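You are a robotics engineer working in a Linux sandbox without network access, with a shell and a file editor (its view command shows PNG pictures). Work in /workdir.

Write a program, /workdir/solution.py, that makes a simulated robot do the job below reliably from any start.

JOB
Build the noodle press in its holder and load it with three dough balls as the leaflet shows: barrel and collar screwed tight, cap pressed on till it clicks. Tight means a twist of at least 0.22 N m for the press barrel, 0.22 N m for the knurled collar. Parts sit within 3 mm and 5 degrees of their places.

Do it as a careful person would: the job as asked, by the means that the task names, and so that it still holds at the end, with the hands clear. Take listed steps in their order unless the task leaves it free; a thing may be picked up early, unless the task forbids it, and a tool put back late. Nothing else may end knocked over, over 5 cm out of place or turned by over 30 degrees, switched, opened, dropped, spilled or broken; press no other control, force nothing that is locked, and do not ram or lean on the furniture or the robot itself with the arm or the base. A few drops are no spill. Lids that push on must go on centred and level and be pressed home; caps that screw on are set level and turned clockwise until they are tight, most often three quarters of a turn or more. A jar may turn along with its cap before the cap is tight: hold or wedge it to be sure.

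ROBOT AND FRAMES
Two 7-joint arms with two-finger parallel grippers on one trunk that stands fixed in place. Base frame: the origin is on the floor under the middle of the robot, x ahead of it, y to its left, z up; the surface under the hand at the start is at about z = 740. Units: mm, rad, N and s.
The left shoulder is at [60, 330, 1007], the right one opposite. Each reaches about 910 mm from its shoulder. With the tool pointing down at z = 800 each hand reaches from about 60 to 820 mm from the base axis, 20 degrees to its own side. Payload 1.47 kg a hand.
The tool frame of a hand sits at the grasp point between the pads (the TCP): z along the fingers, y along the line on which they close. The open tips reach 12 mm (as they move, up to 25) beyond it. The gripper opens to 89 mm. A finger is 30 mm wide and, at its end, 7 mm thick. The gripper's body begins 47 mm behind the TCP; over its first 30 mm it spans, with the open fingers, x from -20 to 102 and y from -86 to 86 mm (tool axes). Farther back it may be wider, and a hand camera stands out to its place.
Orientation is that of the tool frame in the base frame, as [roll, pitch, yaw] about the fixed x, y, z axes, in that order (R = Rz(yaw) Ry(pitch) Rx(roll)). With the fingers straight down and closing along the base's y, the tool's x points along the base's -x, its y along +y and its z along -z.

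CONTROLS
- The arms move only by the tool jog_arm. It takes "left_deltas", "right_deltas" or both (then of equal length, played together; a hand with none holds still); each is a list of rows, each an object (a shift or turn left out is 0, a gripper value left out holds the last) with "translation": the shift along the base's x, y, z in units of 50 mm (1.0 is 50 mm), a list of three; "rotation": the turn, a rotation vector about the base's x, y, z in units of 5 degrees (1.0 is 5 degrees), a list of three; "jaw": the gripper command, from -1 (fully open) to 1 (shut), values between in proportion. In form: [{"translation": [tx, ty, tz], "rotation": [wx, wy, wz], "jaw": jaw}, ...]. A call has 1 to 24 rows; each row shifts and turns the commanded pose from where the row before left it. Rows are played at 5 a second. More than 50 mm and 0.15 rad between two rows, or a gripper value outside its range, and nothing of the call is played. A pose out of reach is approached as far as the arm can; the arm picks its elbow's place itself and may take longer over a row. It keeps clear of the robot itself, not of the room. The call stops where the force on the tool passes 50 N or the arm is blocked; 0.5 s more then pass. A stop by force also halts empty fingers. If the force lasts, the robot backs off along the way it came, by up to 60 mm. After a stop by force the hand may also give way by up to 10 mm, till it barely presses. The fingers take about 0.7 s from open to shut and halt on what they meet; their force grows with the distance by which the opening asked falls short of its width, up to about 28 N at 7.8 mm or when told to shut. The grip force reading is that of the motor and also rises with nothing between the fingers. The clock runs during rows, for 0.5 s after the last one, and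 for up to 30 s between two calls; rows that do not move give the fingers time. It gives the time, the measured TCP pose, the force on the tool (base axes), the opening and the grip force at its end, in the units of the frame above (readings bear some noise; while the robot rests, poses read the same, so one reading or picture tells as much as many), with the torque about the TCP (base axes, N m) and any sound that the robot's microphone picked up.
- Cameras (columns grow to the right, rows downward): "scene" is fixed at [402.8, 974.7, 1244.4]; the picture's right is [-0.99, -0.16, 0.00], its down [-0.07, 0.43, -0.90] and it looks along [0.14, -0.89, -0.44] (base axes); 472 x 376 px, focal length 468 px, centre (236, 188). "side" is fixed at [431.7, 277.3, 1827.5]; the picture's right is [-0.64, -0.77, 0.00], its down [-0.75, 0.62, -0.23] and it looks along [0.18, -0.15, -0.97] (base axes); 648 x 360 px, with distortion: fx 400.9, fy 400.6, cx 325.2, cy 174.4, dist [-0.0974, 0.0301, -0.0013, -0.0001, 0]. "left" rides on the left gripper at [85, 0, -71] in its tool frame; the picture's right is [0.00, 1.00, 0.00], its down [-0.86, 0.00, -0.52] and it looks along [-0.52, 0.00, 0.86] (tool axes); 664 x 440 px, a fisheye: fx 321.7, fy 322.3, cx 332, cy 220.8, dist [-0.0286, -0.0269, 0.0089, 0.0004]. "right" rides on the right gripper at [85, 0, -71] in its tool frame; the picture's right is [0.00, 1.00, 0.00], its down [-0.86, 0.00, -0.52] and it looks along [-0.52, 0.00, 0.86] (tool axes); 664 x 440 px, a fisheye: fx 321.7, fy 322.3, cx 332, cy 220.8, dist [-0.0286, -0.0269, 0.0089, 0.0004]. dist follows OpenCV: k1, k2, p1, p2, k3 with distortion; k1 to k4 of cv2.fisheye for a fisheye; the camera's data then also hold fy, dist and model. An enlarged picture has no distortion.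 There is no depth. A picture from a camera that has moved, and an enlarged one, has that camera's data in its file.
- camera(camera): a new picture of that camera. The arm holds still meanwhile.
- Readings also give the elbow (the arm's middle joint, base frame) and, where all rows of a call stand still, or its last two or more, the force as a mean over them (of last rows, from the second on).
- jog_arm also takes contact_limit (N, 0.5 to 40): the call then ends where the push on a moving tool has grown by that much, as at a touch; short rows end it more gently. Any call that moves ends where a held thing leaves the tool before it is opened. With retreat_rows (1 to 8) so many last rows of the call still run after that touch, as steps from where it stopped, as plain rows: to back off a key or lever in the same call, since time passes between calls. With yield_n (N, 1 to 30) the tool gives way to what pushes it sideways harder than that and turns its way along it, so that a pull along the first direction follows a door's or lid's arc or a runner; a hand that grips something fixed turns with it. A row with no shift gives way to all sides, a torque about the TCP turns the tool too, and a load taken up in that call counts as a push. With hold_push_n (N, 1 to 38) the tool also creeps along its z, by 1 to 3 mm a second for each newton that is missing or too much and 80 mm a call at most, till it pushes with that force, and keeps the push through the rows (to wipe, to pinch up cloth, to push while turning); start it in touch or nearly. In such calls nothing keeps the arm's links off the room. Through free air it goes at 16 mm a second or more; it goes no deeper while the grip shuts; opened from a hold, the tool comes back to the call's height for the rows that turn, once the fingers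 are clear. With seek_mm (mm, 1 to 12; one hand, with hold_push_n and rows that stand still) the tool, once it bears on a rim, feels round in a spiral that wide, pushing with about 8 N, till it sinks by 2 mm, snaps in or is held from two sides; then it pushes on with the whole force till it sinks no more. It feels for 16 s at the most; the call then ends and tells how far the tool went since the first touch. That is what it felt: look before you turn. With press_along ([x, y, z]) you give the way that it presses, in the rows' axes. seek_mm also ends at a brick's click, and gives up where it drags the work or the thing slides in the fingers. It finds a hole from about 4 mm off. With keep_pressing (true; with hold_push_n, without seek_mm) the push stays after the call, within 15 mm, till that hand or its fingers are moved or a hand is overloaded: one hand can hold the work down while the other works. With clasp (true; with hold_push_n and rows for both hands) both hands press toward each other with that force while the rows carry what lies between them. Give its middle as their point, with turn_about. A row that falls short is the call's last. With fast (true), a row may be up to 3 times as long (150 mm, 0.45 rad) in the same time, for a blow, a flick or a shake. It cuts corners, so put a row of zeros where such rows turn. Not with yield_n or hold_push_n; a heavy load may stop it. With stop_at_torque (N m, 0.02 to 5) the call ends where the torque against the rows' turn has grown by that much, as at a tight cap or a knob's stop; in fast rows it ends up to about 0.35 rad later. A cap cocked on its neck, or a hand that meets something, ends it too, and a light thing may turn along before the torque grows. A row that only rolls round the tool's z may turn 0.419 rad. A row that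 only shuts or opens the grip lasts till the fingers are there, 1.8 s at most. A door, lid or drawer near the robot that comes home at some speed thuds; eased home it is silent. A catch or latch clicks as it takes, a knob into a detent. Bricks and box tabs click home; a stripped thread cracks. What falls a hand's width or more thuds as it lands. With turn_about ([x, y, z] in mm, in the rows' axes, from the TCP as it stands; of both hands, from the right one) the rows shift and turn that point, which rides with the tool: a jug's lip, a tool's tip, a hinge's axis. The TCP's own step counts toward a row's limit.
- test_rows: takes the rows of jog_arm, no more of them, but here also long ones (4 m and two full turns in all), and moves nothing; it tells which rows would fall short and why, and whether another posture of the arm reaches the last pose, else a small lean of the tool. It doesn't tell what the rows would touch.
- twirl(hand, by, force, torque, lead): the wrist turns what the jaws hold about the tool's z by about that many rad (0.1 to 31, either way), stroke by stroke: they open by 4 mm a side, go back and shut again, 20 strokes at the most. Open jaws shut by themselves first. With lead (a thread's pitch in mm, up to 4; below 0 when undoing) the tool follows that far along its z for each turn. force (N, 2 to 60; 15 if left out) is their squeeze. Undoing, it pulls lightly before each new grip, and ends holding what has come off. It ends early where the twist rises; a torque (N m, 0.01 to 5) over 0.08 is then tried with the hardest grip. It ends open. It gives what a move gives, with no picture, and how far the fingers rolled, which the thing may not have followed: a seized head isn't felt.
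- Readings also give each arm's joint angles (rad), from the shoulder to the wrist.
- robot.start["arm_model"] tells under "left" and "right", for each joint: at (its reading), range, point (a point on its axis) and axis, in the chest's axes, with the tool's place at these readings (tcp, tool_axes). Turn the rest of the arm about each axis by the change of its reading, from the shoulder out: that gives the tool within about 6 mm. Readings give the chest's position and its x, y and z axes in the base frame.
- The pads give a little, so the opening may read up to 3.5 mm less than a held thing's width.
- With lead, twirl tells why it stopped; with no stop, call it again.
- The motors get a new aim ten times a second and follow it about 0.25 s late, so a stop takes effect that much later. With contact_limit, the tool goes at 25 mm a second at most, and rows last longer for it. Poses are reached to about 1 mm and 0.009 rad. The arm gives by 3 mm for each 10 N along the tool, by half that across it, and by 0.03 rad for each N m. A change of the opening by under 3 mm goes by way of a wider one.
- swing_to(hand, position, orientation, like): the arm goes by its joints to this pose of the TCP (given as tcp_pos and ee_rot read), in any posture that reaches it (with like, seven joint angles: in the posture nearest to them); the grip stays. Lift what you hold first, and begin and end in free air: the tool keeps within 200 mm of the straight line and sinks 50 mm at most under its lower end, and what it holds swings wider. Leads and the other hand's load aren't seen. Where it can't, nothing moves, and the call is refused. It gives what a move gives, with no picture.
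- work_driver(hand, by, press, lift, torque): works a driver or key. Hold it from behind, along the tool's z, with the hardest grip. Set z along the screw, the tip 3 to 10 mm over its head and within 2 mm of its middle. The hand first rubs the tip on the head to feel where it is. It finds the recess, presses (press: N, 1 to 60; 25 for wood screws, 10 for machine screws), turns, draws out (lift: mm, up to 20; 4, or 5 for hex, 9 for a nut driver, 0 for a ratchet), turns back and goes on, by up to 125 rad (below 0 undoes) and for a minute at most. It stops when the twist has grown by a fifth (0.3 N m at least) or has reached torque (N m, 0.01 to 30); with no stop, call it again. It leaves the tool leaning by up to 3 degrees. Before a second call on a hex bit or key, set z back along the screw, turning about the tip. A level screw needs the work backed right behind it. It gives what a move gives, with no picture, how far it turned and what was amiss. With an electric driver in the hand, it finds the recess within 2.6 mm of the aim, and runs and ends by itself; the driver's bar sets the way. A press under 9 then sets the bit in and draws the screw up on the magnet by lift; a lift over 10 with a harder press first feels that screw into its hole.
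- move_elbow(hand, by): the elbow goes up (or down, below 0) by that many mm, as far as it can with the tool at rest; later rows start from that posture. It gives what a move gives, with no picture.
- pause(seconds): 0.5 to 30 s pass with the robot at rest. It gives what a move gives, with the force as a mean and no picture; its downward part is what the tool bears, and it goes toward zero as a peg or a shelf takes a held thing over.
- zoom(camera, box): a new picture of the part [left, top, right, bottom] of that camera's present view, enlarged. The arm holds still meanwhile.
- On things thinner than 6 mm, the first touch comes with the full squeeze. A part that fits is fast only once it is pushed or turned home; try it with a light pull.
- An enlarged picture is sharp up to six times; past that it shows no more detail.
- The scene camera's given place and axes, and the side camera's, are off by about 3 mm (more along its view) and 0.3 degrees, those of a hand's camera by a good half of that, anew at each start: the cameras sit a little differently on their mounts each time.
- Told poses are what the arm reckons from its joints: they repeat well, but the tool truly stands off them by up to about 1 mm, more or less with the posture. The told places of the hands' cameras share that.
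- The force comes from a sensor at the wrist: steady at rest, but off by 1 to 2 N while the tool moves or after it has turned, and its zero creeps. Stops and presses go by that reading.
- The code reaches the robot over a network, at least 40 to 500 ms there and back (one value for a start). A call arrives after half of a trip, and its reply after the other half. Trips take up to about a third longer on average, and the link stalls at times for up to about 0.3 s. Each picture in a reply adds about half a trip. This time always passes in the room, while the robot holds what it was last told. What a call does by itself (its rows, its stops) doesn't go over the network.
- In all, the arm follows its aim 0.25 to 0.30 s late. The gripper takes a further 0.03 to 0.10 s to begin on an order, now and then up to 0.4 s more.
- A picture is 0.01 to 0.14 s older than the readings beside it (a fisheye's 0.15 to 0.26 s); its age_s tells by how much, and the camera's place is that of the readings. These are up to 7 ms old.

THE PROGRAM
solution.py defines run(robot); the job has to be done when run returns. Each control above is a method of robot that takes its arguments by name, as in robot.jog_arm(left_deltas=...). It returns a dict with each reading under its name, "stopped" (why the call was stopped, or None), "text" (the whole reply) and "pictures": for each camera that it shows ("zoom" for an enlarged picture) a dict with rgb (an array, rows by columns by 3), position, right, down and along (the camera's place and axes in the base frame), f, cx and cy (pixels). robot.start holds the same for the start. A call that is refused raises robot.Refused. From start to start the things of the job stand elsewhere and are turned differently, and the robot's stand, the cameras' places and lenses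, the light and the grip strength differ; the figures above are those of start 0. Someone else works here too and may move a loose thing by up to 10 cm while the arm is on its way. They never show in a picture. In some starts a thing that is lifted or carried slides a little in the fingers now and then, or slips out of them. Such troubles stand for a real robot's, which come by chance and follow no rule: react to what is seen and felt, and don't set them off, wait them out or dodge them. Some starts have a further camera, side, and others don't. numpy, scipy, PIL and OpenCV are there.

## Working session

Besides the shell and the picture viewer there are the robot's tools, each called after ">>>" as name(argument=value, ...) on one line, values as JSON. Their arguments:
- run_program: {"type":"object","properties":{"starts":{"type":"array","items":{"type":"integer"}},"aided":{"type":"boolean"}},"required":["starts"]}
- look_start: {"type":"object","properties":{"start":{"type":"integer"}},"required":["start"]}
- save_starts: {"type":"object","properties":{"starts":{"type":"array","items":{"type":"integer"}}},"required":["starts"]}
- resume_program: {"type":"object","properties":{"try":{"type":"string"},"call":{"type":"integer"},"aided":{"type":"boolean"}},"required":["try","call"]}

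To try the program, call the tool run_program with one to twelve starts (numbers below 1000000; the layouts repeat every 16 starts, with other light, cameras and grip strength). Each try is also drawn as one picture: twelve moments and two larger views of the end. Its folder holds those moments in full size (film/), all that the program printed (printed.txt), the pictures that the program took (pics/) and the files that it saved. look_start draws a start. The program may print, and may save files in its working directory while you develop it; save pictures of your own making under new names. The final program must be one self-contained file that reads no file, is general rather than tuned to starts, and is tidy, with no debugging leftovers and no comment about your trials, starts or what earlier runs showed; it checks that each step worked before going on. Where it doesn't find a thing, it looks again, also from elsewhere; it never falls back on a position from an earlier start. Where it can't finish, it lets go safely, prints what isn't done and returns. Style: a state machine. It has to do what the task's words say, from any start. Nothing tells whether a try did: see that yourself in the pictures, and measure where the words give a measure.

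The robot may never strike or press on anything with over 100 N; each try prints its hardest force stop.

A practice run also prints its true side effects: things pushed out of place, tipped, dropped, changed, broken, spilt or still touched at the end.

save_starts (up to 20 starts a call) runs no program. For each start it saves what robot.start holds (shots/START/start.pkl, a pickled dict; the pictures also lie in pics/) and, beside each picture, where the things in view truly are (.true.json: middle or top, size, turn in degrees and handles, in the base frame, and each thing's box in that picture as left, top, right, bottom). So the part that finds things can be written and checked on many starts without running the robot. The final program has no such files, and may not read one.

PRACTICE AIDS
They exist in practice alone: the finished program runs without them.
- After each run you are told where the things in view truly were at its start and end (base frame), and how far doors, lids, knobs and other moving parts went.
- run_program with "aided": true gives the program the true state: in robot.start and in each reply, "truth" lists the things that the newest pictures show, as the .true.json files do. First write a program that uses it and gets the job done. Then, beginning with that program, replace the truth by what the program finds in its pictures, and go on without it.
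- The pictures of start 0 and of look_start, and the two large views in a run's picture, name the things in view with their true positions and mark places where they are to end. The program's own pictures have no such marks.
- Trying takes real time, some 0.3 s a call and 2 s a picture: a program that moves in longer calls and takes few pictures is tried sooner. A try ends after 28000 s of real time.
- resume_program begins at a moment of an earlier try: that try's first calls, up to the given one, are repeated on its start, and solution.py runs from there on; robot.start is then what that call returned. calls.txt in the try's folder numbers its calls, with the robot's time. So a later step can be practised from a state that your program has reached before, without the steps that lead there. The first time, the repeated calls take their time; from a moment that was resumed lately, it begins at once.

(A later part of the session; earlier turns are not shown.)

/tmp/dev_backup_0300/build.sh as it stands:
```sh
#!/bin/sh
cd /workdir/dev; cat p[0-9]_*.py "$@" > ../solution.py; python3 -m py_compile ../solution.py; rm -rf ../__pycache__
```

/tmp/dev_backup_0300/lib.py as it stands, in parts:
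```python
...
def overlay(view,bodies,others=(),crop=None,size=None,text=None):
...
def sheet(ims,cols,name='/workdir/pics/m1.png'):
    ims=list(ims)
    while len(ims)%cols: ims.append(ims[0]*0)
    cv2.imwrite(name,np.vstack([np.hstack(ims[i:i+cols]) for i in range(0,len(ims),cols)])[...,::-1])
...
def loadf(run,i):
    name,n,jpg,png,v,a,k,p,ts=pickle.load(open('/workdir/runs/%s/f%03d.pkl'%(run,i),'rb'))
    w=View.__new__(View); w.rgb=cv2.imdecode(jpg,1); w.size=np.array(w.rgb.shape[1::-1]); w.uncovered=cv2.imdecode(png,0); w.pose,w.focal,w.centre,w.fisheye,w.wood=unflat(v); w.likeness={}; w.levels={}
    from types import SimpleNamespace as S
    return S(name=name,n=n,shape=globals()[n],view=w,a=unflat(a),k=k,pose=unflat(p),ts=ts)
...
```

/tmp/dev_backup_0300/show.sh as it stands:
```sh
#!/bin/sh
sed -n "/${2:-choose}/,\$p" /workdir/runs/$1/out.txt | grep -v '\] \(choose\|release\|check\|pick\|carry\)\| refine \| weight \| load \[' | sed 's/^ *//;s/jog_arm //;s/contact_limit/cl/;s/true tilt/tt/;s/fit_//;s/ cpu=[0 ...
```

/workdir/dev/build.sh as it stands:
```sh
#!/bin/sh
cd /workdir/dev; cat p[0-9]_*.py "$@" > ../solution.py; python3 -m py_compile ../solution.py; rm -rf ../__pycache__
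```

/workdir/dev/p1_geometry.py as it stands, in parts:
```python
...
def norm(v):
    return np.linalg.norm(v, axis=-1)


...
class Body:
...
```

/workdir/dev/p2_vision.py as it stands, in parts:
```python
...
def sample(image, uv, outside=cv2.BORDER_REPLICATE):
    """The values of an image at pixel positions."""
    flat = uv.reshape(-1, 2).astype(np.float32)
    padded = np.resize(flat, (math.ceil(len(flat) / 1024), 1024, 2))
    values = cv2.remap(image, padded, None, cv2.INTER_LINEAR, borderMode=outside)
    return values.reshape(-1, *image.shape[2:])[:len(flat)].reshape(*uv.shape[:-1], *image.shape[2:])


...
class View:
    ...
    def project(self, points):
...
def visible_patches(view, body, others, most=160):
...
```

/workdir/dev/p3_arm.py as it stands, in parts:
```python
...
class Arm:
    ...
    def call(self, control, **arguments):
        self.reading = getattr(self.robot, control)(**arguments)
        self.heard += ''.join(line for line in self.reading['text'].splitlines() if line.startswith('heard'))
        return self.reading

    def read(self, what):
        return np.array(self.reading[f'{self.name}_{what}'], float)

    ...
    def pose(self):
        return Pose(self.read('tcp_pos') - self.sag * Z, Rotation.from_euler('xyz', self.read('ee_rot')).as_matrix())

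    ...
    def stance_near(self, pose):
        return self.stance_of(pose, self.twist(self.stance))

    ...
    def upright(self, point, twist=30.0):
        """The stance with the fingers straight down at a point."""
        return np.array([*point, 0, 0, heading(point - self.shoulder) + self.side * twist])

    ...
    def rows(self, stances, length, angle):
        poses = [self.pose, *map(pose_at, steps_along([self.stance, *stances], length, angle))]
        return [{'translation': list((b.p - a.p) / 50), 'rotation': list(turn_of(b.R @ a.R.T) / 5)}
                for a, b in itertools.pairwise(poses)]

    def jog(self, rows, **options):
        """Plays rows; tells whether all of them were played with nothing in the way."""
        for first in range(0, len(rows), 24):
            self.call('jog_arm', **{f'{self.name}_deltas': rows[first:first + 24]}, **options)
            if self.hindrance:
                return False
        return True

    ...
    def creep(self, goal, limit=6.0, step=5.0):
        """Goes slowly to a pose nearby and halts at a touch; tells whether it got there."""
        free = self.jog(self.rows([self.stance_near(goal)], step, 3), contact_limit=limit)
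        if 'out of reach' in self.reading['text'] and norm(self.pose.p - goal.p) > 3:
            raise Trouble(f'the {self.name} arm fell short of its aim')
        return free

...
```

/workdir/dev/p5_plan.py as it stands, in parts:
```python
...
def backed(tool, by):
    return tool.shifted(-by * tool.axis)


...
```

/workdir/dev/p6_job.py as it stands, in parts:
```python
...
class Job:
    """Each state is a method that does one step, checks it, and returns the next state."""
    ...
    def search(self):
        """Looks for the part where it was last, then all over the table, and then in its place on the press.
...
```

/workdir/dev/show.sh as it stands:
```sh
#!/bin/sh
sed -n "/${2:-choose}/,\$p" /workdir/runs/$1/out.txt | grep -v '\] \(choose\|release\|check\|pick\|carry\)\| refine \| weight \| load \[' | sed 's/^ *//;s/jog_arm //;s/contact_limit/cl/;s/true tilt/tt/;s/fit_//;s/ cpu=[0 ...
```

>>> run_program(starts=[58,59,60,61,62,63], aided=true)

```text
start 58: the program ran to its end; ended at 1255 s after 598 calls; force stops 0; side effects: none; picture: runs/051_start58/film.png
truly, at the start (base frame, mm): six-sided die ring middle [483.0, 177.0, 757.0], turned 10.0 degrees; seven-hole die middle [543.0, 303.0, 747.0], turned 56.0 degrees; rubber seal middle [624.0, 283.0, 752.0], turned 97.0 degrees; dark handle yoke middle [744.0, 197.0, 749.0], turned -93.0 degrees; stiff dough ball middle [334.0, -218.0, 754.0], turned 97.0 degrees; stiff dough ball middle [531.0, -157.0, 762.0], turned 72.0 degrees; stiff dough ball middle [618.0, -195.0, 754.0], turned 159.0 degrees; plunger peg middle [464.0, -169.0, 792.0], turned -76.0 degrees; pale plunger bar middle [738.0, -183.0, 748.0], turned 91.0 degrees; press barrel middle [630.0, 140.0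, 803.0], turned 39.0 degrees; knurled collar middle [449.0, -20.0, 747.0], turned 144.0 degrees; plunger cap middle [581.0, -105.0, 750.0], turned -66.0 degrees
truly, at the end (base frame, mm): six-sided die ring middle [595.0, 20.0, 771.0], turned 89.0 degrees; seven-hole die middle [595.0, 20.0, 789.0], turned 89.0 degrees; rubber seal middle [595.0, 20.0, 776.0], turned 98.0 degrees; dark handle yoke middle [595.0, 19.0, 880.0], turned -91.0 degrees; stiff dough ball middle [598.0, 16.0, 810.0], turned 148.0 degrees; stiff dough ball middle [592.0, 23.0, 836.0], turned 103.0 degrees; plunger peg middle [593.0, 21.0, 928.0], turned -48.0 degrees; pale plunger bar middle [591.0, 23.0, 959.0], turned 90.0 degrees; press barrel middle [595.0, 20.0, 842.0], turned 15.0 degrees; knurled collar middle [595.0, 20.0, 896.0], turned -111.0 degrees; plunger cap middle [590.0, 23.0, 978.0], turned -67.0 degrees; purple lined steaming tray middle [580.0, -495.0, 765.0], turned -96.0 degrees
die ring: the right arm stopped on its way: stopped in row 11 (right hand): the held thing left the tool; the commanded pose is now the measured one
seal: the left arm stopped on its way: stopped in row 12 (left hand): the held thing left the tool; the commanded pose is now the measured one
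seal: it does not sit on the press as it should
collar: the right arm stopped on its way: stopped in row 14 (right hand): the held thing left the tool; the commanded pose is now the measured one
collar: the right arm stopped on its way: stopped in row 10 (right hand): the held thing left the tool; the commanded pose is now the measured one
The press is built and loaded.

start 59: the program ran to its end; ended at 1039 s after 479 calls; force stops 0; side effects: none; picture: runs/051_start59/film.png
truly, at the start (base frame, mm): six-sided die ring middle [404.0, 126.0, 757.0], turned -87.0 degrees; seven-hole die middle [520.0, 351.0, 747.0], turned -158.0 degrees; rubber seal middle [611.0, 246.0, 742.0], turned 78.0 degrees; dark handle yoke middle [731.0, 273.0, 749.0], turned -94.0 degrees; stiff dough ball middle [368.0, -20.0, 754.0], turned -63.0 degrees; stiff dough ball middle [608.0, -266.0, 754.0], turned -35.0 degrees; stiff dough ball middle [514.0, -300.0, 754.0], turned 44.0 degrees; plunger peg middle [494.0, 69.0, 792.0], turned -19.0 degrees; pale plunger bar middle [713.0, -84.0, 748.0], turned -94.0 degrees; press barrel middle [428.0, 212.0, 803.0], turned 108.0 degrees; knurled collar middle [620.0, -142.0, 747.0], turned 72.0 degrees; plunger cap middle [628.0, -27.0, 750.0], turned 172.0 degrees
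truly, at the end (base frame, mm): six-sided die ring middle [595.0, 70.0, 771.0], turned -89.0 degrees; seven-hole die middle [595.0, 70.0, 789.0], turned -149.0 degrees; rubber seal middle [596.0, 70.0, 776.0], turned 168.0 degrees; dark handle yoke middle [595.0, 69.0, 880.0], turned -91.0 degrees; stiff dough ball middle [600.0, 69.0, 862.0], turned -160.0 degrees; stiff dough ball middle [600.0, 70.0, 810.0], turned 56.0 degrees; stiff dough ball middle [590.0, 70.0, 836.0], turned -106.0 degrees; plunger peg middle [593.0, 70.0, 928.0], turned 57.0 degrees; pale plunger bar middle [591.0, 71.0, 959.0], turned -90.0 degrees; press barrel middle [595.0, 70.0, 842.0], turned 94.0 degrees; knurled collar middle [595.0, 70.0, 896.0], turned -46.0 degrees; plunger cap middle [590.0, 70.0, 978.0], turned -147.0 degrees; purple lined steaming tray middle [580.0, -445.0, 765.0], turned -96.0 degrees
die: it is not properly between the fingers, which are 0 mm apart
barrel: the right arm stopped on its way: stopped in row 10 (right hand): the held thing left the tool; the commanded pose is now the measured one
The press is built and loaded.

start 60: the program ran to its end; ended at 1511 s after 718 calls; force stops 0; side effects: none; picture: runs/051_start60/film.png
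truly, at the start (base frame, mm): six-sided die ring middle [430.0, 173.0, 757.0], turned -123.0 degrees; seven-hole die middle [471.0, -15.0, 747.0], turned 89.0 degrees; rubber seal middle [530.0, 147.0, 742.0], turned 113.0 degrees; dark handle yoke middle [717.0, 155.0, 749.0], turned -90.0 degrees; stiff dough ball middle [498.0, -376.0, 754.0], turned 19.0 degrees; stiff dough ball middle [535.0, 70.0, 754.0], turned 171.0 degrees; stiff dough ball middle [479.0, -70.0, 754.0], turned 155.0 degrees; plunger peg middle [587.0, -282.0, 792.0], turned 117.0 degrees; pale plunger bar middle [727.0, -186.0, 748.0], turned 81.0 degrees; press barrel middle [493.0, 302.0, 803.0], turned 124.0 degrees; knurled collar middle [400.0, -211.0, 747.0], turned 12.0 degrees; plunger cap middle [611.0, -214.0, 750.0], turned -168.0 degrees
truly, at the end (base frame, mm): six-sided die ring middle [595.0, -30.0, 771.0], turned -149.0 degrees; seven-hole die middle [595.0, -31.0, 789.0], turned 90.0 degrees; rubber seal middle [595.0, -31.0, 776.0], turned 141.0 degrees; dark handle yoke middle [595.0, -31.0, 880.0], turned -94.0 degrees; stiff dough ball middle [592.0, -27.0, 836.0], turned 19.0 degrees; stiff dough ball middle [599.0, -33.0, 810.0], turned 140.0 degrees; stiff dough ball middle [599.0, -33.0, 863.0], turned -36.0 degrees; plunger peg middle [587.0, -282.0, 792.0], turned 117.0 degrees; pale plunger bar middle [727.0, -186.0, 748.0], turned 81.0 degrees; press barrel middle [595.0, -30.0, 842.0], turned 70.0 degrees; knurled collar middle [595.0, -30.0, 896.0], turned -31.0 degrees; plunger cap middle [611.0, -214.0, 750.0], turned -168.0 degrees
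yoke: the left arm stopped on its way: stopped in row 10 (left hand): the held thing left the tool; the commanded pose is now the measured one
yoke: it has slid in the fingers
yoke: it has slid in the fingers
Not done: fitting the peg, fitting the bar, fitting the cap.

start 61: the program ran to its end; ended at 939 s after 419 calls; force stops 0; side effects: none; picture: runs/051_start61/film.png
truly, at the start (base frame, mm): six-sided die ring middle [533.0, 371.0, 757.0], turned -23.0 degrees; seven-hole die middle [673.0, 465.0, 747.0], turned 3.0 degrees; rubber seal middle [618.0, 350.0, 749.0], turned 90.0 degrees; dark handle yoke middle [726.0, 266.0, 749.0], turned -89.0 degrees; stiff dough ball middle [382.0, -90.0, 754.0], turned 40.0 degrees; stiff dough ball middle [565.0, -90.0, 754.0], turned 111.0 degrees; stiff dough ball middle [383.0, 2.0, 754.0], turned 149.0 degrees; plunger peg middle [632.0, -151.0, 792.0], turned -6.0 degrees; pale plunger bar middle [734.0, -64.0, 748.0], turned -94.0 degrees; press barrel middle [370.0, 77.0, 803.0], turned -63.0 degrees; knurled collar middle [461.0, 153.0, 747.0], turned -65.0 degrees; plunger cap middle [625.0, -42.0, 750.0], turned -97.0 degrees; press leaflet middle [902.0, 195.0, 873.0], turned -94.0 degrees
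truly, at the end (base frame, mm): six-sided die ring middle [595.0, 120.0, 771.0], turned -30.0 degrees; seven-hole die middle [595.0, 120.0, 789.0], turned -90.0 degrees; rubber seal middle [595.0, 120.0, 776.0], turned -13.0 degrees; dark handle yoke middle [595.0, 120.0, 880.0], turned -90.0 degrees; stiff dough ball middle [593.0, 116.0, 862.0], turned -91.0 degrees; stiff dough ball middle [594.0, 115.0, 810.0], turned -65.0 degrees; stiff dough ball middle [597.0, 124.0, 836.0], turned 147.0 degrees; plunger peg middle [595.0, 122.0, 928.0], turned 9.0 degrees; pale plunger bar middle [595.0, 123.0, 959.0], turned -90.0 degrees; press barrel middle [595.0, 120.0, 842.0], turned -73.0 degrees; knurled collar middle [595.0, 120.0, 896.0], turned -48.0 degrees; plunger cap middle [596.0, 125.0, 978.0], turned -124.0 degrees; purple lined steaming tray middle [580.0, -395.0, 765.0], turned -96.0 degrees
bar: the right arm fell short of its aim
The press is built and loaded.

start 62: the program ran to its end; ended at 1282 s after 536 calls; force stops 0; side effects: none; picture: runs/051_start62/film.png
truly, at the start (base frame, mm): six-sided die ring middle [374.0, 114.0, 757.0], turned 1.0 degrees; seven-hole die middle [614.0, 147.0, 747.0], turned 28.0 degrees; rubber seal middle [597.0, 282.0, 742.0], turned 80.0 degrees; dark handle yoke middle [772.0, 180.0, 749.0], turned -95.0 degrees; stiff dough ball middle [719.0, -116.0, 754.0], turned -10.0 degrees; stiff dough ball middle [442.0, -268.0, 754.0], turned -22.0 degrees; stiff dough ball middle [527.0, 14.0, 754.0], turned 31.0 degrees; plunger peg middle [664.0, -251.0, 792.0], turned 61.0 degrees; pale plunger bar middle [818.0, -193.0, 748.0], turned 92.0 degrees; press barrel middle [507.0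, 225.0, 803.0], turned -70.0 degrees; knurled collar middle [463.0, -102.0, 747.0], turned -150.0 degrees; plunger cap middle [599.0, -377.0, 750.0], turned -167.0 degrees
truly, at the end (base frame, mm): six-sided die ring middle [645.0, -30.0, 771.0], turned -28.0 degrees; seven-hole die middle [645.0, -29.0, 789.0], turned 93.0 degrees; rubber seal middle [645.0, -29.0, 776.0], turned -40.0 degrees; dark handle yoke middle [645.0, -30.0, 880.0], turned -93.0 degrees; stiff dough ball middle [649.0, -32.0, 810.0], turned 129.0 degrees; stiff dough ball middle [649.0, -32.0, 862.0], turned -39.0 degrees; stiff dough ball middle [641.0, -29.0, 836.0], turned -82.0 degrees; plunger peg middle [643.0, -29.0, 928.0], turned 47.0 degrees; pale plunger bar middle [642.0, -28.0, 959.0], turned 90.0 degrees; press barrel middle [645.0, -30.0, 842.0], turned -78.0 degrees; knurled collar middle [645.0, -30.0, 896.0], turned 151.0 degrees; plunger cap middle [641.0, -27.0, 978.0], turned 179.0 degrees
yoke: the left arm stopped on its way: stopped in row 13 (left hand): the held thing left the tool; the commanded pose is now the measured one
yoke: it has slid in the fingers
bar: it is not properly between the fingers, which are 0 mm apart
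The press is built and loaded.

start 63: the program ran to its end; ended at 942 s after 343 calls; force stops 1, the hardest at 50 N; side effects: none; picture: runs/051_start63/film.png
truly, at the start (base frame, mm): six-sided die ring middle [454.0, 160.0, 757.0], turned -7.0 degrees; seven-hole die middle [529.0, 388.0, 747.0], turned 154.0 degrees; rubber seal middle [533.0, 264.0, 742.0], turned 77.0 degrees; dark handle yoke middle [737.0, 193.0, 749.0], turned -90.0 degrees; stiff dough ball middle [498.0, 41.0, 754.0], turned 180.0 degrees; stiff dough ball middle [625.0, -200.0, 754.0], turned 153.0 degrees; stiff dough ball middle [594.0, -147.0, 754.0], turned 11.0 degrees; plunger peg middle [462.0, -134.0, 792.0], turned -19.0 degrees; pale plunger bar middle [743.0, -148.0, 748.0], turned -91.0 degrees; press barrel middle [571.0, 174.0, 803.0], turned -132.0 degrees; knurled collar middle [410.0, 1.0, 747.0], turned 2.0 degrees; plunger cap middle [654.0, -252.0, 750.0], turned 30.0 degrees
truly, at the end (base frame, mm): six-sided die ring middle [595.0, 21.0, 771.0], turned -29.0 degrees; seven-hole die middle [595.0, 21.0, 789.0], turned -148.0 degrees; rubber seal middle [595.0, 20.0, 776.0], turned 60.0 degrees; dark handle yoke middle [596.0, 21.0, 880.0], turned -92.0 degrees; stiff dough ball middle [498.0, 41.0, 754.0], turned 180.0 degrees; stiff dough ball middle [625.0, -200.0, 754.0], turned 153.0 degrees; stiff dough ball middle [594.0, 25.0, 810.0], turned -60.0 degrees; plunger peg middle [462.0, -134.0, 792.0], turned -19.0 degrees; pale plunger bar middle [743.0, -148.0, 748.0], turned -91.0 degrees; press barrel middle [595.0, 21.0, 842.0], turned -140.0 degrees; knurled collar middle [595.0, 21.0, 896.0], turned 20.0 degrees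; plunger cap middle [654.0, -252.0, 750.0], turned 30.0 degrees; purple lined steaming tray middle [580.0, -495.0, 765.0], turned -96.0 degrees
yoke: it has slid in the fingers
dough ball 1: the right arm fell short of its aim
dough ball 1: the right arm fell short of its aim
dough ball 1: the right arm fell short of its aim
dough ball 1: the right arm fell short of its aim
dough ball 1: the right arm fell short of its aim
dough ball 1: the right arm fell short of its aim
dough ball 1: the right arm fell short of its aim
dough ball 1: the right arm fell short of its aim
dough ball 1: the right arm fell short of its aim
dough ball 1: the right arm fell short of its aim
Not done: fitting the dough ball 1, fitting the dough ball 2, fitting the dough ball 3, fitting the peg, fitting the bar, fitting the cap.
```

```bash
cd /workdir/dev; ./show.sh 051_start63 "approach dough ball 1" 260 | head -50
```

```text
[207 t=508] approach dough ball 1
#69 loose BALL [ 593.9 -147.0 753.9] tilt 0.0 yaw -0.0 e 0.91 c 0.73 err [-0.1 0.0 -0.1] tt 0 yaw 11.0
plan right cost 3.5 grasp 0.0 lean 0 twist 64 open 44 aside
[215 t=536] set_aside dough ball 1
218 {'cl': 3} [611.0, -319.4, 766.8] F [0.1, -0.2, 0.5] w 27.6 touch
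#70 loose BALL [ 609.6 -320.3 753.9] tilt 0.0 yaw -105.2 e 0.92 c 0.52 err [-0.4 0.7 -0.1] tt 5 yaw -94.0
223 pause {'seconds': 0.5} [610.0, -319.5, 833.6] F [-0.1, -0.3, 0.1] w 42.0
FAKE right 2.3 -4.6
[223 t=554] approach yoke
#71 loose YOKE [736.6 193.4 749.0] tilt 0.0 yaw 90.0 e 0.60 c 0.93 err [-0.4 0.4 -0.0] tt 0 yaw -90.0
GAUGE left YOKE 6.6 -> 4.4
#72 loose YOKE [736.4 194.7 749.0] tilt 0.0 yaw 90.0 e 0.84 c 0.99 err [-0.6 1.7 -0.0] tt 0 yaw -90.0
plan left cost 5.6 grasp 0.0 lean 0 twist 101 open 88 
#74 freely YOKE [523.6 65.8 936.2] tilt 0.9 yaw 89.6 e 0.78 c 0.79 err [-0.4 1.8 1.2] tt 1 yaw -91.0
#75 level BARREL [595.9 21.3 842.5] tilt 0.0 yaw 89.9 e 0.60 c 0.85 err [0.9 1.3 0.5] tt 0 yaw -138.0
[238 t=594] insert yoke
241 {'cl': 4} [595.1, 21.2, 901.8] F [0.0, 1.4, -1.4] w 72.0 touch
#77 freely YOKE [595.0 21.2 890.1] tilt 5.8 yaw 89.9 e 0.78 c 0.83 err [-0.0 2.2 1.1] tt 5 yaw -90.0
TROUBLE it has slid in the fingers
[242 t=607] recover yoke
#79 freely YOKE [525.0 66.7 935.4] tilt 2.0 yaw 89.6 e 0.77 c 0.81 err [-0.0 1.7 1.4] tt 2 yaw -91.0
#80 level BARREL [595.9 21.4 842.5] tilt 0.0 yaw 89.9 e 0.67 c 0.79 err [0.9 1.4 0.5] tt 0 yaw -139.0
[246 t=614] insert yoke
253 {'cl': 4} [595.8, 23.3, 892.8] F [-0.6, 0.3, 0.5] w 72.0 touch
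#81 freely YOKE [595.8 21.5 879.4] tilt 0.3 yaw 90.0 e 0.80 c 0.88 err [-0.2 1.5 -0.6] tt 0 yaw -90.0
[257 t=639] accept yoke
258 pause {'seconds': 0.5} [270.0, -449.5, 1063.2] F [1.5, 1.7, 0.0] w 42.0
FAKE right 2.3 0.0
[258 t=641] square yoke
#82 freely YOKE [595.7 21.6 879.3] tilt 0.3 yaw 90.0 e 0.81 c 0.87 err [-0.3 1.6 -0.7] tt 0 yaw -90.0
[259 t=641] approach collar
#83 loose COLLAR [409.5 1.5 747.0] tilt 0.0 yaw -0.0 e 0.90 c 1.00 err [-0.5 0.5 0.0] tt 0 yaw 2.0
plan right cost 0.6 grasp 0.0 lean 0 twist 178 open 74 
#85 freely COLLAR [581.5 -31.0 932.8] tilt 0.5 yaw 29.9 e 0.96 c 0.88 err [-0.5 1.0 0.8] tt 1 yaw 32.0
#86 level BARREL [594.9 21.0 842.5] tilt 0.0 yaw 89.9 e 0.68 c 0.77 err [-0.1 1.0 0.5] tt 0 yaw -139.0
[274 t=676] insert collar
280 {'cl': 4} [594.8, 20.2, 919.8] F [-1.5, -1.0, -0.1] w 58.0 touch
[280 t=689] engage collar
281 {'hold_push_n': 8} [594.9, 20.3, 919.8] F [-2.9, -2.7, 7.2] w 58.0
[281 t=690] screw collar
282 twirl {} [594.4, 21.2, 917.5] F [-0.3, 0.1, 0.0] w 72.4 fingers rolled: 6.283 strokes: 7
283 twirl {} [594.3, 21.1, 914.3] F [-0.6, 0.1, -0.5] w 72.4 fingers rolled: 6.283 strokes: 4
284 twirl {} [594.7, 20.4, 911.1] F [0.3, 0.9, 0.2] w 72.4 fingers rolled: 6.283 strokes: 4
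285 twirl {} [594.5, 19.9, 911.7] F [-1.1, -0.5, -0.3] w 72.4 fingers rolled: 0.349 strokes: 2 stopped: the twist at the wrist rose to the torque asked for
[285 t=827] accept collar
[288 t=832] square collar
#87 freely YOKE [594.8 21.3 880.2] tilt 0.8 yaw 86.8 e 0.76 c 0.87 err [-1.2 1.3 0.2] tt 0 yaw -93.0
295 {'stop_at_torque': 0.18} [595.6, 21.0, 887.4] F [1.5, 0.8, -0.4] w 72.0 stopped in row 14 (right hand): the torque grew by the amount asked
[297 t=855] square yoke
#88 freely YOKE [594.8 20.3 879.5] tilt 1.0 yaw 88.5 e 0.83 c 0.79 err [-1.2 -0.7 -0.5] tt 0 yaw -91.0
```

```bash
cd /workdir/dev; ./show.sh 051_start60 "accept dough ball 3" 170 | head -40; ./show.sh 051_start60 "accept collar" 170 | head -16
```

```text
[425 t=948] accept dough ball 3
[425 t=948] approach peg
#120 loose PEG [ 587.7 -280.9 792.5] tilt 0.0 yaw -0.0 e 0.79 c 0.28 err [0.7 1.1 0.5] tt 0 yaw 117.0
plan right cost 0.2 grasp 0.0 lean 0 twist 155 open 52 
[428 t=953] search peg
#121 loose CAP [ 611.7 -213.2 750.5] tilt 0.0 yaw 0.0 e 0.91 c 1.00 err [0.7 0.8 0.5] tt 0 yaw -168.0
#122 loose PEG [ 735.6 -691.8 758.0] tilt 90.0 yaw 85.5 e 0.27 c 0.78 err [ 148.6 -409.8 -34.0] tt 0 yaw 117.0
#123 loose BAR [ 730.0 -184.4 748.0] tilt 0.0 yaw 81.4 e 0.66 c 0.72 err [ 3.0 1.6 -0.0] tt 0 yaw 81.0
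#124 loose PEG [ 587.8 -281.0 792.5] tilt 0.0 yaw -0.0 e 0.81 c 0.97 err [0.8 1.0 0.5] tt 0 yaw 117.0
[435 t=961] approach peg
#125 loose PEG [ 586.9 -281.2 792.5] tilt 0.0 yaw -0.0 e 0.80 c 0.27 err [-0.1 0.8 0.5] tt 0 yaw 117.0
plan right cost 0.2 grasp 0.0 lean 0 twist 155 open 52 
[438 t=971] search peg
#126 loose CAP [ 611.2 -213.4 750.5] tilt 0.0 yaw 0.0 e 0.94 c 1.00 err [0.2 0.6 0.5] tt 0 yaw -168.0
#127 loose BAR [ 729.4 -185.3 748.0] tilt 0.0 yaw 81.3 e 0.67 c 0.72 err [ 2.4 0.7 -0.0] tt 0 yaw 81.0
#128 loose PEG [ 587.6 -281.3 792.5] tilt 0.0 yaw 0.0 e 0.78 c 0.98 err [0.6 0.7 0.5] tt 0 yaw 117.0
445 pause {'seconds': 0.5} [560.1, -179.0, 1043.0] F [1.3, -0.2, 0.0] w 52.5
FAKE right -2.3 0.0
[445 t=984] approach peg
#129 loose PEG [ 588.5 -281.1 792.5] tilt 0.0 yaw -0.0 e 0.46 c 0.39 err [1.5 0.9 0.5] tt 0 yaw 117.0
GAUGE right PEG 5.1 -> -1.4
#130 loose PEG [ 586.6 -282.2 792.5] tilt 0.0 yaw -0.0 e 0.86 c 0.33 err [-0.4 -0.2 0.5] tt 0 yaw 117.0
plan right cost 0.2 grasp 0.0 lean 0 twist 155 open 52 
[448 t=990] search peg
#131 loose CAP [ 611.2 -213.2 750.5] tilt 0.0 yaw 0.0 e 0.96 c 1.00 err [0.2 0.8 0.5] tt 0 yaw -168.0
#132 loose BAR [ 730.4 -185.6 748.0] tilt 0.0 yaw 81.2 e 0.68 c 0.72 err [3.4 0.4 0.0] tt 0 yaw 81.0
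#133 loose PEG [ 588.2 -281.5 792.5] tilt 0.0 yaw -0.0 e 0.83 c 0.96 err [1.2 0.5 0.5] tt 0 yaw 117.0
[454 t=999] approach peg
#134 loose PEG [ 586.3 -282.3 792.5] tilt 0.0 yaw 0.0 e 0.80 c 0.23 err [-0.7 -0.3 0.5] tt 0 yaw 117.0
plan right cost 0.2 grasp 0.0 lean 0 twist 155 open 52 
[457 t=1008] search peg
#135 loose CAP [ 611.3 -213.1 750.5] tilt 0.0 yaw 0.0 e 0.96 c 1.00 err [0.3 0.9 0.5] tt 0 yaw -168.0
#136 loose BAR [ 731.8 -186.4 748.0] tilt 0.0 yaw 81.2 e 0.68 c 0.72 err [ 4.8 -0.4 0.0] tt 0 yaw 81.0
#137 loose PEG [ 588.4 -281.9 792.5] tilt 0.0 yaw -0.0 e 0.84 c 0.97 err [1.4 0.1 0.5] tt 0 yaw 117.0
464 pause {'seconds': 0.5} [559.6, -179.4, 1040.9] F [1.8, -0.3, 0.1] w 52.5
FAKE left 2.3 -4.6
[464 t=1021] approach peg
#138 loose PEG [ 586.5 -282.2 792.5] tilt 0.0 yaw 0.0 e 0.84 c 0.30 err [-0.5 -0.2 0.5] tt 0 yaw 117.0
plan right cost 0.2 grasp 0.0 lean 0 twist 155 open 52 
[467 t=1027] search peg
[337 t=792] accept collar
341 pause {'seconds': 0.5} [270.1, -449.8, 1061.7] F [0.0, -0.1, 0.4] w 86.3
FAKE right -2.3 4.6
[341 t=796] square collar
#96 freely YOKE [594.6 -30.7 876.8] tilt 0.5 yaw 85.3 e 0.77 c 0.96 err [ 0.6 0.3 -3.2] tt 0 yaw -95.0
349 {'stop_at_torque': 0.18} [595.1, -31.2, 888.2] F [-1.4, 0.7, 0.0] w 72.0 stopped in row 10 (right hand): the torque grew by the amount asked
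[351 t=825] square yoke
#97 freely YOKE [594.5 -30.9 882.9] tilt 0.7 yaw 86.3 e 0.78 c 0.73 err [-0.5 0.1 2.9] tt 0 yaw -94.0
353 pause {'seconds': 0.5} [594.8, -31.4, 950.9] F [0.4, -0.1, -0.4] w 88.8
FAKE right -2.3 0.0
[353 t=827] approach dough ball 1
#98 loose BALL [489.5 79.4 753.8] tilt 0.0 yaw -135.0 e 0.87 c 0.81 err [-0.5 0.4 -0.2] tt 1 yaw 36.0
plan left cost 0.6 grasp 0.0 lean 0 twist 45 open 44 
#100 freely BALL [569.3 16.1 937.5] tilt 0.3 yaw -30.5 e 0.96 c 0.25 err [ 0.3 -0.9 -1.5] tt 1 yaw 140.0
#101 level BARREL [596.0 -31.2 842.5] tilt 0.0 yaw 89.7 e 0.80 c 0.84 err [ 1.0 -1.2 0.5] tt 0 yaw 70.0
[367 t=855] insert dough ball 1
```

```bash
cd /workdir/dev; ./show.sh 051_start63 "#88" 260 | head -32; python3 - <<'E'
from lib import *
ims=[]
for run,i in (('051_start60',120),('051_start60',124),('051_start60',100),('051_start63',70)):
    F=loadf(run,i); b=Body(F.shape,F.pose); pts,col=visible_patches(F.view,b,[])
    f=sample(F.view.features,F.view.project(pts[col=='white']))-F.view.wood
    print(run,i,np.percentile(f,[10,50,90],axis=0).T.round(3).tolist())
    ims.append(overlay(F.view,[],size=300))
sheet(ims,4)
E
grep -h "fit_loose" ../runs/0{36,43,44,51}_*/out.txt | python3 -c "
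import sys,re,collections,numpy as np
D=collections.defaultdict(list);Fa=collections.defaultdict(list)
for l in sys.stdin:
    m=re.search(r'fit_loose (\w+) .* e ([\d.]+) c ([\d.]+) err \[(.*?)\]',l)
    if m: (D if np.linalg.norm([float(x) for x in m[4].split()])<9 else Fa)[m[1]].append((float(m[3]),float(m[2])))
for k in D: print(k,len(D[k]),'low c',sorted(D[k])[:24:3],'FALSE by e',sorted(Fa[k],key=lambda x:-x[1])[:5])
"
```

```text
#88 freely YOKE [594.8 20.3 879.5] tilt 1.0 yaw 88.5 e 0.83 c 0.79 err [-1.2 -0.7 -0.5] tt 0 yaw -91.0
[298 t=855] approach dough ball 1
300 {} [595.7, 19.5, 975.8] F [-0.5, 0.2, -0.3] w 43.6 right hand out of reach, approached as far as the arm can: row 2 (row 2: joint 1 at its end (1 is at the shoulder); short by 5.0 mm and 0.0 rad)
TROUBLE the right arm fell short of its aim
plan right cost 0.2 grasp 0.0 lean 0 twist 151 open 44 
[300 t=860] recover dough ball 1
302 {'cl': 12} [596.3, 17.9, 980.4] F [0.4, -0.1, -0.4] w 47.6 right hand out of reach, approached as far as the arm can: row 2 (row 2: joint 1 at its end (1 is at the shoulder); short by 5.0 mm and 0.0 rad)
TROUBLE the right arm fell short of its aim
[302 t=863] recover dough ball 1
304 {'cl': 12} [596.5, 16.7, 985.3] F [0.1, 0.2, -0.4] w 52.0 right hand out of reach, approached as far as the arm can: row 2 (row 2: joint 1 at its end (1 is at the shoulder); short by 5.0 mm and 0.0 rad)
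TROUBLE the right arm fell short of its aim
[304 t=866] recover dough ball 1
306 {'cl': 12} [597.2, 15.4, 990.4] F [0.3, 0.0, 0.2] w 56.0 right hand out of reach, approached as far as the arm can: row 2 (row 2: joint 1 at its end (1 is at the shoulder); short by 5.0 mm and 0.0 rad)
TROUBLE the right arm fell short of its aim
[306 t=869] recover dough ball 1
308 {'cl': 12} [598.2, 13.8, 995.7] F [0.3, -0.7, -0.4] w 60.0 right hand out of reach, approached as far as the arm can: row 2 (row 2: joint 1 at its end (1 is at the shoulder); short by 5.0 mm and 0.0 rad)
TROUBLE the right arm fell short of its aim
[308 t=872] recover dough ball 1
310 {'cl': 12} [599.2, 11.7, 1000.4] F [-0.3, -0.6, 0.0] w 63.6 right hand out of reach, approached as far as the arm can: row 2 (row 2: joint 1 at its end (1 is at the shoulder); short by 5.0 mm and 0.0 rad)
TROUBLE the right arm fell short of its aim
[310 t=874] recover dough ball 1
312 {'cl': 12} [599.4, 10.5, 1005.0] F [-0.1, 0.1, -0.3] w 68.0 right hand out of reach, approached as far as the arm can: row 2 (row 2: joint 1 at its end (1 is at the shoulder); short by 5.0 mm and 0.0 rad)
TROUBLE the right arm fell short of its aim
[312 t=877] recover dough ball 1
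314 {'cl': 12} [600.9, 8.3, 1010.2] F [0.3, -0.2, 0.4] w 72.0 right hand out of reach, approached as far as the arm can: row 2 (row 2: joint 1 at its end (1 is at the shoulder); short by 5.0 mm and 0.0 rad)
TROUBLE the right arm fell short of its aim
[314 t=880] recover dough ball 1
316 {'cl': 12} [601.6, 6.6, 1015.8] F [0.2, -0.3, -0.6] w 76.0 right hand out of reach, approached as far as the arm can: row 2 (row 2: joint 1 at its end (1 is at the shoulder); short by 5.0 mm and 0.0 rad)
TROUBLE the right arm fell short of its aim
[316 t=883] recover dough ball 1
[316 t=883] search dough ball 1
#89 loose BALL [ 609.4 -319.8 753.8] tilt 0.0 yaw -105.2 e 0.89 c 0.83 err [-0.6 1.2 -0.2] tt 5 yaw -94.0
051_start60 120 [[-0.029, -0.011, 0.018], [0.008, 0.041, 0.094], [-0.656, -0.412, -0.131]]
051_start60 124 [[-0.101, -0.073, -0.046], [0.112, 0.135, 0.173], [-0.13, 0.126, 0.475]]
051_start60 100 [[-0.093, -0.053, -0.023], [0.013, 0.054, 0.112], [-1.608, -0.798, -0.087]]
051_start63 70 [[-0.086, -0.071, -0.047], [0.019, 0.062, 0.102], [-0.403, -0.185, 0.157]]
YOKE 98 low c [(0.6, 0.56), (0.63, 0.69), (0.71, 0.8), (0.78, 0.7), (0.8, 0.73), (0.83, 0.76), (0.86, 0.65), (0.86, 0.73)] FALSE by e [(0.63, 0.45), (0.68, 0.32)]
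BAR 122 low c [(0.35, 0.74), (0.52, 0.77), (0.57, 0.9), (0.65, 0.89), (0.67, 0.87), (0.69, 0.66), (0.7, 0.71), (0.7, 0.84)] FALSE by e [(0.67, 0.88), (0.66, 0.41), (0.74, 0.23), (0.54, 0.22), (0.63, 0.22)]
BARREL 75 low c [(0.4, 0.93), (0.69, 0.9), (0.74, 0.84), (0.75, 0.81), (0.75, 0.84), (0.76, 0.77), (0.76, 0.89), (0.77, 0.75)] FALSE by e [(0.76, 0.61)]
COLLAR 99 low c [(0.23, 0.92), (0.33, 0.94), (0.42, 0.96), (0.77, 0.71), (0.85, 0.94), (0.95, 0.94), (0.98, 0.91), (0.99, 0.47)] FALSE by e [(1.0, 0.87), (1.0, 0.65), (1.0, 0.57), (0.7, 0.54), (0.0, 0.52)]
SEAL 92 low c [(0.3, 0.32), (0.93, 0.93), (0.94, 0.93), (0.96, 0.95), (0.98, 0.86), (0.98, 0.93), (0.98, 0.94), (0.99, 0.93)] FALSE by e [(0.13, 0.04), (0.1, 0.04)]
DIE 85 low c [(0.61, 0.93), (0.7, 0.51), (0.72, 0.84), (0.72, 0.86), (0.72, 0.92), (0.73, 0.88), (0.73, 0.93), (0.74, 0.91)] FALSE by e [(1.0, 0.84), (0.76, 0.57), (1.0, 0.55), (0.93, 0.54), (0.91, 0.53)]
CAP 126 low c [(0.9, 0.95), (0.94, 0.57), (0.95, 0.92), (0.96, 0.96), (0.96, 0.97), (0.96, 0.98), (0.97, 0.78), (0.97, 0.98)] FALSE by e [(0.0, 0.11)]
BALL 258 low c [(0.38, 0.58), (0.41, 0.95), (0.49, 0.94), (0.52, 0.92), (0.58, 0.91), (0.62, 0.92), (0.64, 0.94), (0.67, 0.89)] FALSE by e [(0.96, 0.78), (0.74, 0.77), (0.81, 0.71), (0.84, 0.68), (1.0, 0.61)]
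PEG 154 low c [(0.21, 0.84), (0.22, 0.77), (0.23, 0.55), (0.23, 0.82), (0.24, 0.83), (0.25, 0.85), (0.26, 0.83), (0.26, 0.85)] FALSE by e [(0.65, 0.41), (0.56, 0.35), (0.59, 0.32), (0.55, 0.29), (0.78, 0.27)]
RING 65 low c [(0.55, 0.86), (0.68, 0.7), (0.79, 0.85), (0.84, 0.85), (0.85, 0.62), (0.85, 0.84), (0.86, 0.74), (0.87, 0.66)] FALSE by e [(0.0, 0.68), (1.0, 0.54), (1.0, 0.49), (1.0, 0.49), (1.0, 0.48)]
```

View /workdir/pics/m1.png

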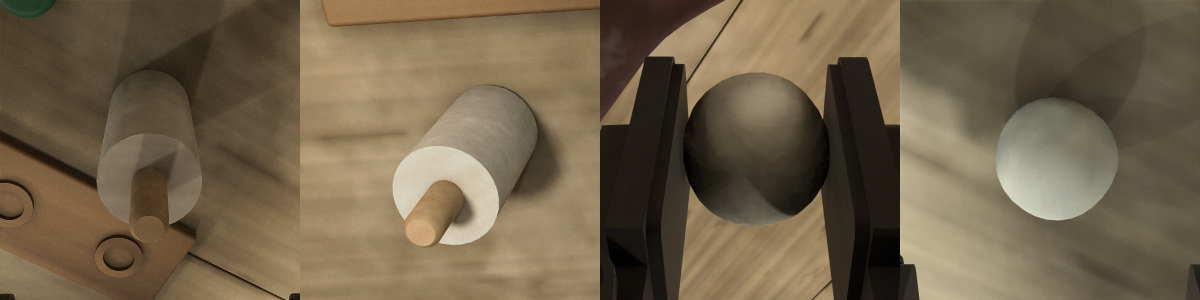

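```bash
cd /workdir/dev; grep -H "out of reach" ../runs/0*/out.txt | sed 's/.*runs\///;s/\/out.txt.*(row [0-9]*://;s/;.*//' | sort | uniq -c; grep -h -B3 -A3 "passed its limit" ../runs/051_start63/out.txt | cut -c1-220; cat > x13.py <<'E'

np.set_printoptions(precision=2,suppress=True,linewidth=200)
def run(robot):
    class R:
        def __init__(s): s.start=robot.pause(seconds=.5)
        def __getattr__(s,n): return getattr(robot,n)
    j=Job(R()); arm=j.arm=j.arms[1]
    def say(tag): print(tag,'t',arm.reading['t'],arm.pose.p,'q',arm.read('joint angles'),'el',arm.read('elbow').round(),[l[40:140] for l in arm.reading['text'].splitlines() if 'reach' in l or 'elbow ' in l])
    def go(st): arm.jog(arm.rows([st],30,8)); say('go')
    say('here'); print(j.arms[0].read('joint angles'))
    print(robot.test_rows(right_deltas=[{'translation':[0,0,1]}]*2)['text'][:600])
    arm.call('move_elbow',hand='right',by=-25); say('elbow')
    arm.creep(backed(arm.pose,60)); say('creep')
    for p in ((600,0,1070),(650,-200,1060),(610,-320,900),(610,-320,1060),(595,20,1060),(595,20,960),(595,20,1060)):
        go(arm.upright(np.array(p,float),150))
        if 'at its end' in arm.reading['text']:
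            arm.call('move_elbow',hand='right',by=-25); say('elbow'); go(arm.upright(np.array(p,float),150))
E
./build.sh x13.py
```

```text
      1 008_start1 the arm is stretched
      9 017_start1 the arm is stretched
      7 019_start9 the arm is stretched
      1 051_start61 joint 3 at its end (1 is at the shoulder)
     11 051_start63 joint 1 at its end (1 is at the shoulder)
     334 jog_arm {'contact_limit': 4} [596.1, 21.6, 931.1] F [0.0, -0.1, 1.0] w 27.6 touch
     #94 refine BALL [595.5  21.0 919.2] tilt 0.2 yaw -150.0 e 0.95 c 0.44 err [-0.5  1.0  1.2] true tilt 3 yaw -139.0
     #95 fit_freely BALL [595.6  21.1 919.3] tilt 0.2 yaw -150.0 e 0.95 c 0.44 err [-0.4  1.1  1.3] true tilt 3 yaw -139.0
     336 jog_arm {'hold_push_n': 6, 'seek_mm': 3} [596.9, 15.8, 931.4] F [-0.3, -0.7, 0.8] w 27.6 the right tool went since the first touch: [0.8, -5.7, 0.0] stopped in row 3 (right hand): the force on the tool passed it
[337 t=928 cpu=98] release dough ball 1
     338 jog_arm {} [597.1, 15.7, 930.1] F [0.7, -0.3, 1.8] w 42.0 heard: thud
     340 jog_arm {} [596.5, 14.7, 982.7] F [-0.2, 0.3, 0.2] w 42.0 right hand out of reach, approached as far as the arm can: row 2 (row 2: joint 1 at its end (1 is at the shoulder); short by 17.0 mm and 0.0 rad)
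```

>>> resume_program(try="051_start63", call=300)

```text
start 63: the program crashed; ended at 867 s after 6 calls; force stops 0; side effects: none; picture: runs/052_start63/film.png
truly, at the start (base frame, mm): six-sided die ring middle [454.0, 160.0, 757.0], turned -7.0 degrees; seven-hole die middle [529.0, 388.0, 747.0], turned 154.0 degrees; rubber seal middle [533.0, 264.0, 742.0], turned 77.0 degrees; dark handle yoke middle [737.0, 193.0, 749.0], turned -90.0 degrees; stiff dough ball middle [498.0, 41.0, 754.0], turned 180.0 degrees; stiff dough ball middle [625.0, -200.0, 754.0], turned 153.0 degrees; stiff dough ball middle [594.0, -147.0, 754.0], turned 11.0 degrees; plunger peg middle [462.0, -134.0, 792.0], turned -19.0 degrees; pale plunger bar middle [743.0, -148.0, 748.0], turned -91.0 degrees; press barrel middle [571.0, 174.0, 803.0], turned -132.0 degrees; knurled collar middle [410.0, 1.0, 747.0], turned 2.0 degrees; plunger cap middle [654.0, -252.0, 750.0], turned 30.0 degrees
truly, at the end (base frame, mm): six-sided die ring middle [595.0, 20.0, 771.0], turned -29.0 degrees; seven-hole die middle [594.0, 20.0, 789.0], turned -147.0 degrees; rubber seal middle [595.0, 20.0, 776.0], turned 60.0 degrees; dark handle yoke middle [596.0, 21.0, 880.0], turned -91.0 degrees; stiff dough ball middle [498.0, 41.0, 754.0], turned 180.0 degrees; stiff dough ball middle [625.0, -200.0, 754.0], turned 153.0 degrees; stiff dough ball middle [610.0, -321.0, 754.0], turned -94.0 degrees; plunger peg middle [462.0, -134.0, 792.0], turned -19.0 degrees; pale plunger bar middle [743.0, -148.0, 748.0], turned -91.0 degrees; press barrel middle [595.0, 20.0, 842.0], turned -140.0 degrees; knurled collar middle [595.0, 20.0, 896.0], turned 21.0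 degrees; plunger cap middle [654.0, -252.0, 750.0], turned 30.0 degrees; press leaflet middle [916.0, 25.0, 873.0], turned -92.0 degrees
here t 861.9 [595.9  19.3 976. ] q [ 3.06 -1.11 -1.63  1.09 -1.13  1.72 -0.51] el [ 327. -298. 1135.] []
[-0.67 -0.83  0.09  2.43  0.07  1.54 -2.71]
right hand would fall short: row 1, 2 (row 1: joint 1 at its end (1 is at the shoulder); short by 47.0 mm and 0.0 rad; another posture of the arm reaches the last pose)
elbow t 864.9 [595.8  19.3 976.1] q [ 3.06 -1.16 -1.54  1.09 -1.21  1.77 -0.49] el [ 332. -299. 1125.] []
Traceback (most recent call last):
  File "solution.py", line 1948, in run
    arm.creep(backed(arm.pose,60)); say('creep')
    ~~~~~~~~~^^^^^^^^^^^^^^^^^^^^^
  File "solution.py", line 701, in creep
    raise Trouble(f'the {self.name} arm fell short of its aim')
<run_path>.Trouble: the right arm fell short of its aim
```

```bash
cd /workdir/dev; python3 - <<'E'
s=open('x13.py').read()
s=s[:s.index("    print(robot.test_rows")]+'''    arm.call('move_elbow',hand='right',by=60); say('elbow')
    arm.jog(arm.rows([arm.stance_near(backed(arm.pose,60))],5,3),contact_limit=12); say('creep')
    for p in ((600,0,1070),(650,-200,1060),(610,-320,900),(610,-320,1060),(595,20,1060),(595,20,960),(595,20,1060),(580,-250,1100)):
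        go(arm.upright(np.array(p,float),150))
        if 'at its end' in arm.reading['text']:
            arm.call('move_elbow',hand='right',by=60); say('elbow'); go(arm.upright(np.array(p,float),150))
    q=arm.read('joint angles'); q[:3]=0,.4,0
    arm.call('swing_to',hand='right',position=list(arm.pose.p),orientation=list(arm.read('ee_rot')),like=list(q)); say('swing')
    for p in ((595,20,1060),(595,20,960),(400,0,960),(330,-220,900),(595,20,1060),(270,-450,1060),(595,20,1060),(270,-450,1060),(400,-100,960),(595,20,1060),(270,-450,1060),(600,-300,960),(595,20,1060)):
        go(arm.upright(np.array(p,float),150))
'''
open('x13.py','w').write(s)
E
./build.sh x13.py
```

```text
(no output)
```

>>> resume_program(try="051_start63", call=300)

```text
start 63: the program ran to its end; ended at 949 s after 33 calls; force stops 0; side effects: none; picture: runs/053_start63/film.png
truly, at the start (base frame, mm): six-sided die ring middle [454.0, 160.0, 757.0], turned -7.0 degrees; seven-hole die middle [529.0, 388.0, 747.0], turned 154.0 degrees; rubber seal middle [533.0, 264.0, 742.0], turned 77.0 degrees; dark handle yoke middle [737.0, 193.0, 749.0], turned -90.0 degrees; stiff dough ball middle [498.0, 41.0, 754.0], turned 180.0 degrees; stiff dough ball middle [625.0, -200.0, 754.0], turned 153.0 degrees; stiff dough ball middle [594.0, -147.0, 754.0], turned 11.0 degrees; plunger peg middle [462.0, -134.0, 792.0], turned -19.0 degrees; pale plunger bar middle [743.0, -148.0, 748.0], turned -91.0 degrees; press barrel middle [571.0, 174.0, 803.0], turned -132.0 degrees; knurled collar middle [410.0, 1.0, 747.0], turned 2.0 degrees; plunger cap middle [654.0, -252.0, 750.0], turned 30.0 degrees
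truly, at the end (base frame, mm): six-sided die ring middle [595.0, 20.0, 771.0], turned -29.0 degrees; seven-hole die middle [594.0, 20.0, 789.0], turned -147.0 degrees; rubber seal middle [595.0, 20.0, 776.0], turned 60.0 degrees; dark handle yoke middle [596.0, 21.0, 880.0], turned -91.0 degrees; stiff dough ball middle [498.0, 41.0, 754.0], turned 180.0 degrees; stiff dough ball middle [625.0, -200.0, 754.0], turned 153.0 degrees; stiff dough ball middle [610.0, -321.0, 754.0], turned -94.0 degrees; plunger peg middle [462.0, -134.0, 792.0], turned -19.0 degrees; pale plunger bar middle [743.0, -148.0, 748.0], turned -91.0 degrees; press barrel middle [595.0, 20.0, 842.0], turned -140.0 degrees; knurled collar middle [595.0, 20.0, 896.0], turned 21.0 degrees; plunger cap middle [654.0, -252.0, 750.0], turned 30.0 degrees; press leaflet middle [916.0, 25.0, 873.0], turned -92.0 degrees
 -0.11] el [ 305. -297. 1173.] ['ar as the arm can: row 1']
go t 883.6 [ 596.4  -23.7 1059.5] q [ 3.07 -0.97 -1.65  0.94 -1.03  1.86 -0.11] el [ 307. -296. 1170.] ['ar as the arm can: row 1 (row 1: joint 1 at its end (1 is at the shoulder); short by 21.0 mm and 0.0']
go t 885.4 [595.1  20.  959.5] q [ 3.05 -1.11 -1.66  1.13 -1.12  1.69 -0.06] el [ 328. -302. 1133.] []
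go t 886.5 [595.5  19.4 976.5] q [ 3.07 -1.09 -1.66  1.09 -1.11  1.72 -0.07] el [ 325. -297. 1138.] ['ar as the arm can: row 1 (row 1: joint 1 at its end (1 is at the shoulder); short by 8.0 mm and 0.0 ']
elbow t 887.7 [595.4  19.5 976.8] q [ 3.07 -1.09 -1.66  1.09 -1.11  1.72 -0.07] el [ 325. -296. 1138.] ['ar as the arm can: row 1']
go t 888.9 [594.8  18.2 979.3] q [ 3.06 -1.1  -1.62  1.09 -1.13  1.74 -0.06] el [ 326. -298. 1136.] ['ar as the arm can: row 1 (row 1: joint 1 at its end (1 is at the shoulder); short by 24.0 mm and 0.0']
go t 891.8 [ 579.9 -249.6 1100.7] q [ 2.32 -0.92 -1.31  1.37 -0.95  1.9   0.05] el [ 250. -461. 1195.] []
swing t 896.0 [ 579.9 -250.1 1099.9] q [-0.35  0.21  0.59  1.44 -0.12  1.53 -0.44] el [ 168. -338. 1284.] []
go t 899.7 [ 594.7   20.  1060.6] q [ 0.32  0.77  0.63  0.75 -0.42  1.71 -0.37] el [ 273. -228. 1188.] []
go t 902.2 [595.7  20.2 960.3] q [ 0.16  0.71  0.68  1.18 -0.43  1.38 -0.31] el [ 275. -262. 1202.] []
go t 904.7 [400.   -0.3 959.8] q [-0.11  0.03  0.9   2.04 -0.04  1.08 -0.49] el [ 107. -294. 1299.] []
go t 907.5 [ 328.7 -220.2  899.7] q [-0.16 -0.64  0.54  2.73  0.38  1.   -0.84] el [ -72. -281. 1269.] []
go t 912.0 [ 594.9   20.7 1061.7] q [ 0.3   0.78  0.68  0.74 -0.46  1.72 -0.35] el [ 274. -229. 1187.] []
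go t 917.7 [ 270.8 -449.3 1059.3] q [-0.62 -0.82  0.07  2.44  0.05  1.53 -0.58] el [ -84. -223. 1244.] []
go t 922.6 [ 596.4   20.1 1060.3] q [ 0.3   0.8   0.7   0.72 -0.49  1.74 -0.35] el [ 277. -226. 1182.] []
go t 927.6 [ 268.8 -448.9 1058.7] q [-0.65 -0.84  0.08  2.45  0.07  1.53 -0.6 ] el [ -82. -216. 1242.] []
go t 931.9 [ 400.1 -101.3  959.2] q [-0.25 -0.28  0.79  2.27  0.22  1.08 -0.71] el [  26. -283. 1299.] []
go t 935.4 [ 595.5   21.1 1061.5] q [ 0.32  0.81  0.7   0.69 -0.5   1.76 -0.36] el [ 277. -223. 1180.] []
go t 941.2 [ 269.3 -451.4 1058.6] q [-0.68 -0.84  0.1   2.45  0.07  1.52 -0.62] el [ -79. -211. 1242.] []
go t 944.7 [ 600.2 -300.4  959.5] q [-0.38  0.28  0.49  1.75 -0.14  1.16 -0.43] el [ 185. -353. 1276.] []
go t 948.8 [ 595.    19.  1060.3] q [ 0.31  0.76  0.62  0.77 -0.41  1.7  -0.36] el [ 272. -230. 1191.] []
```

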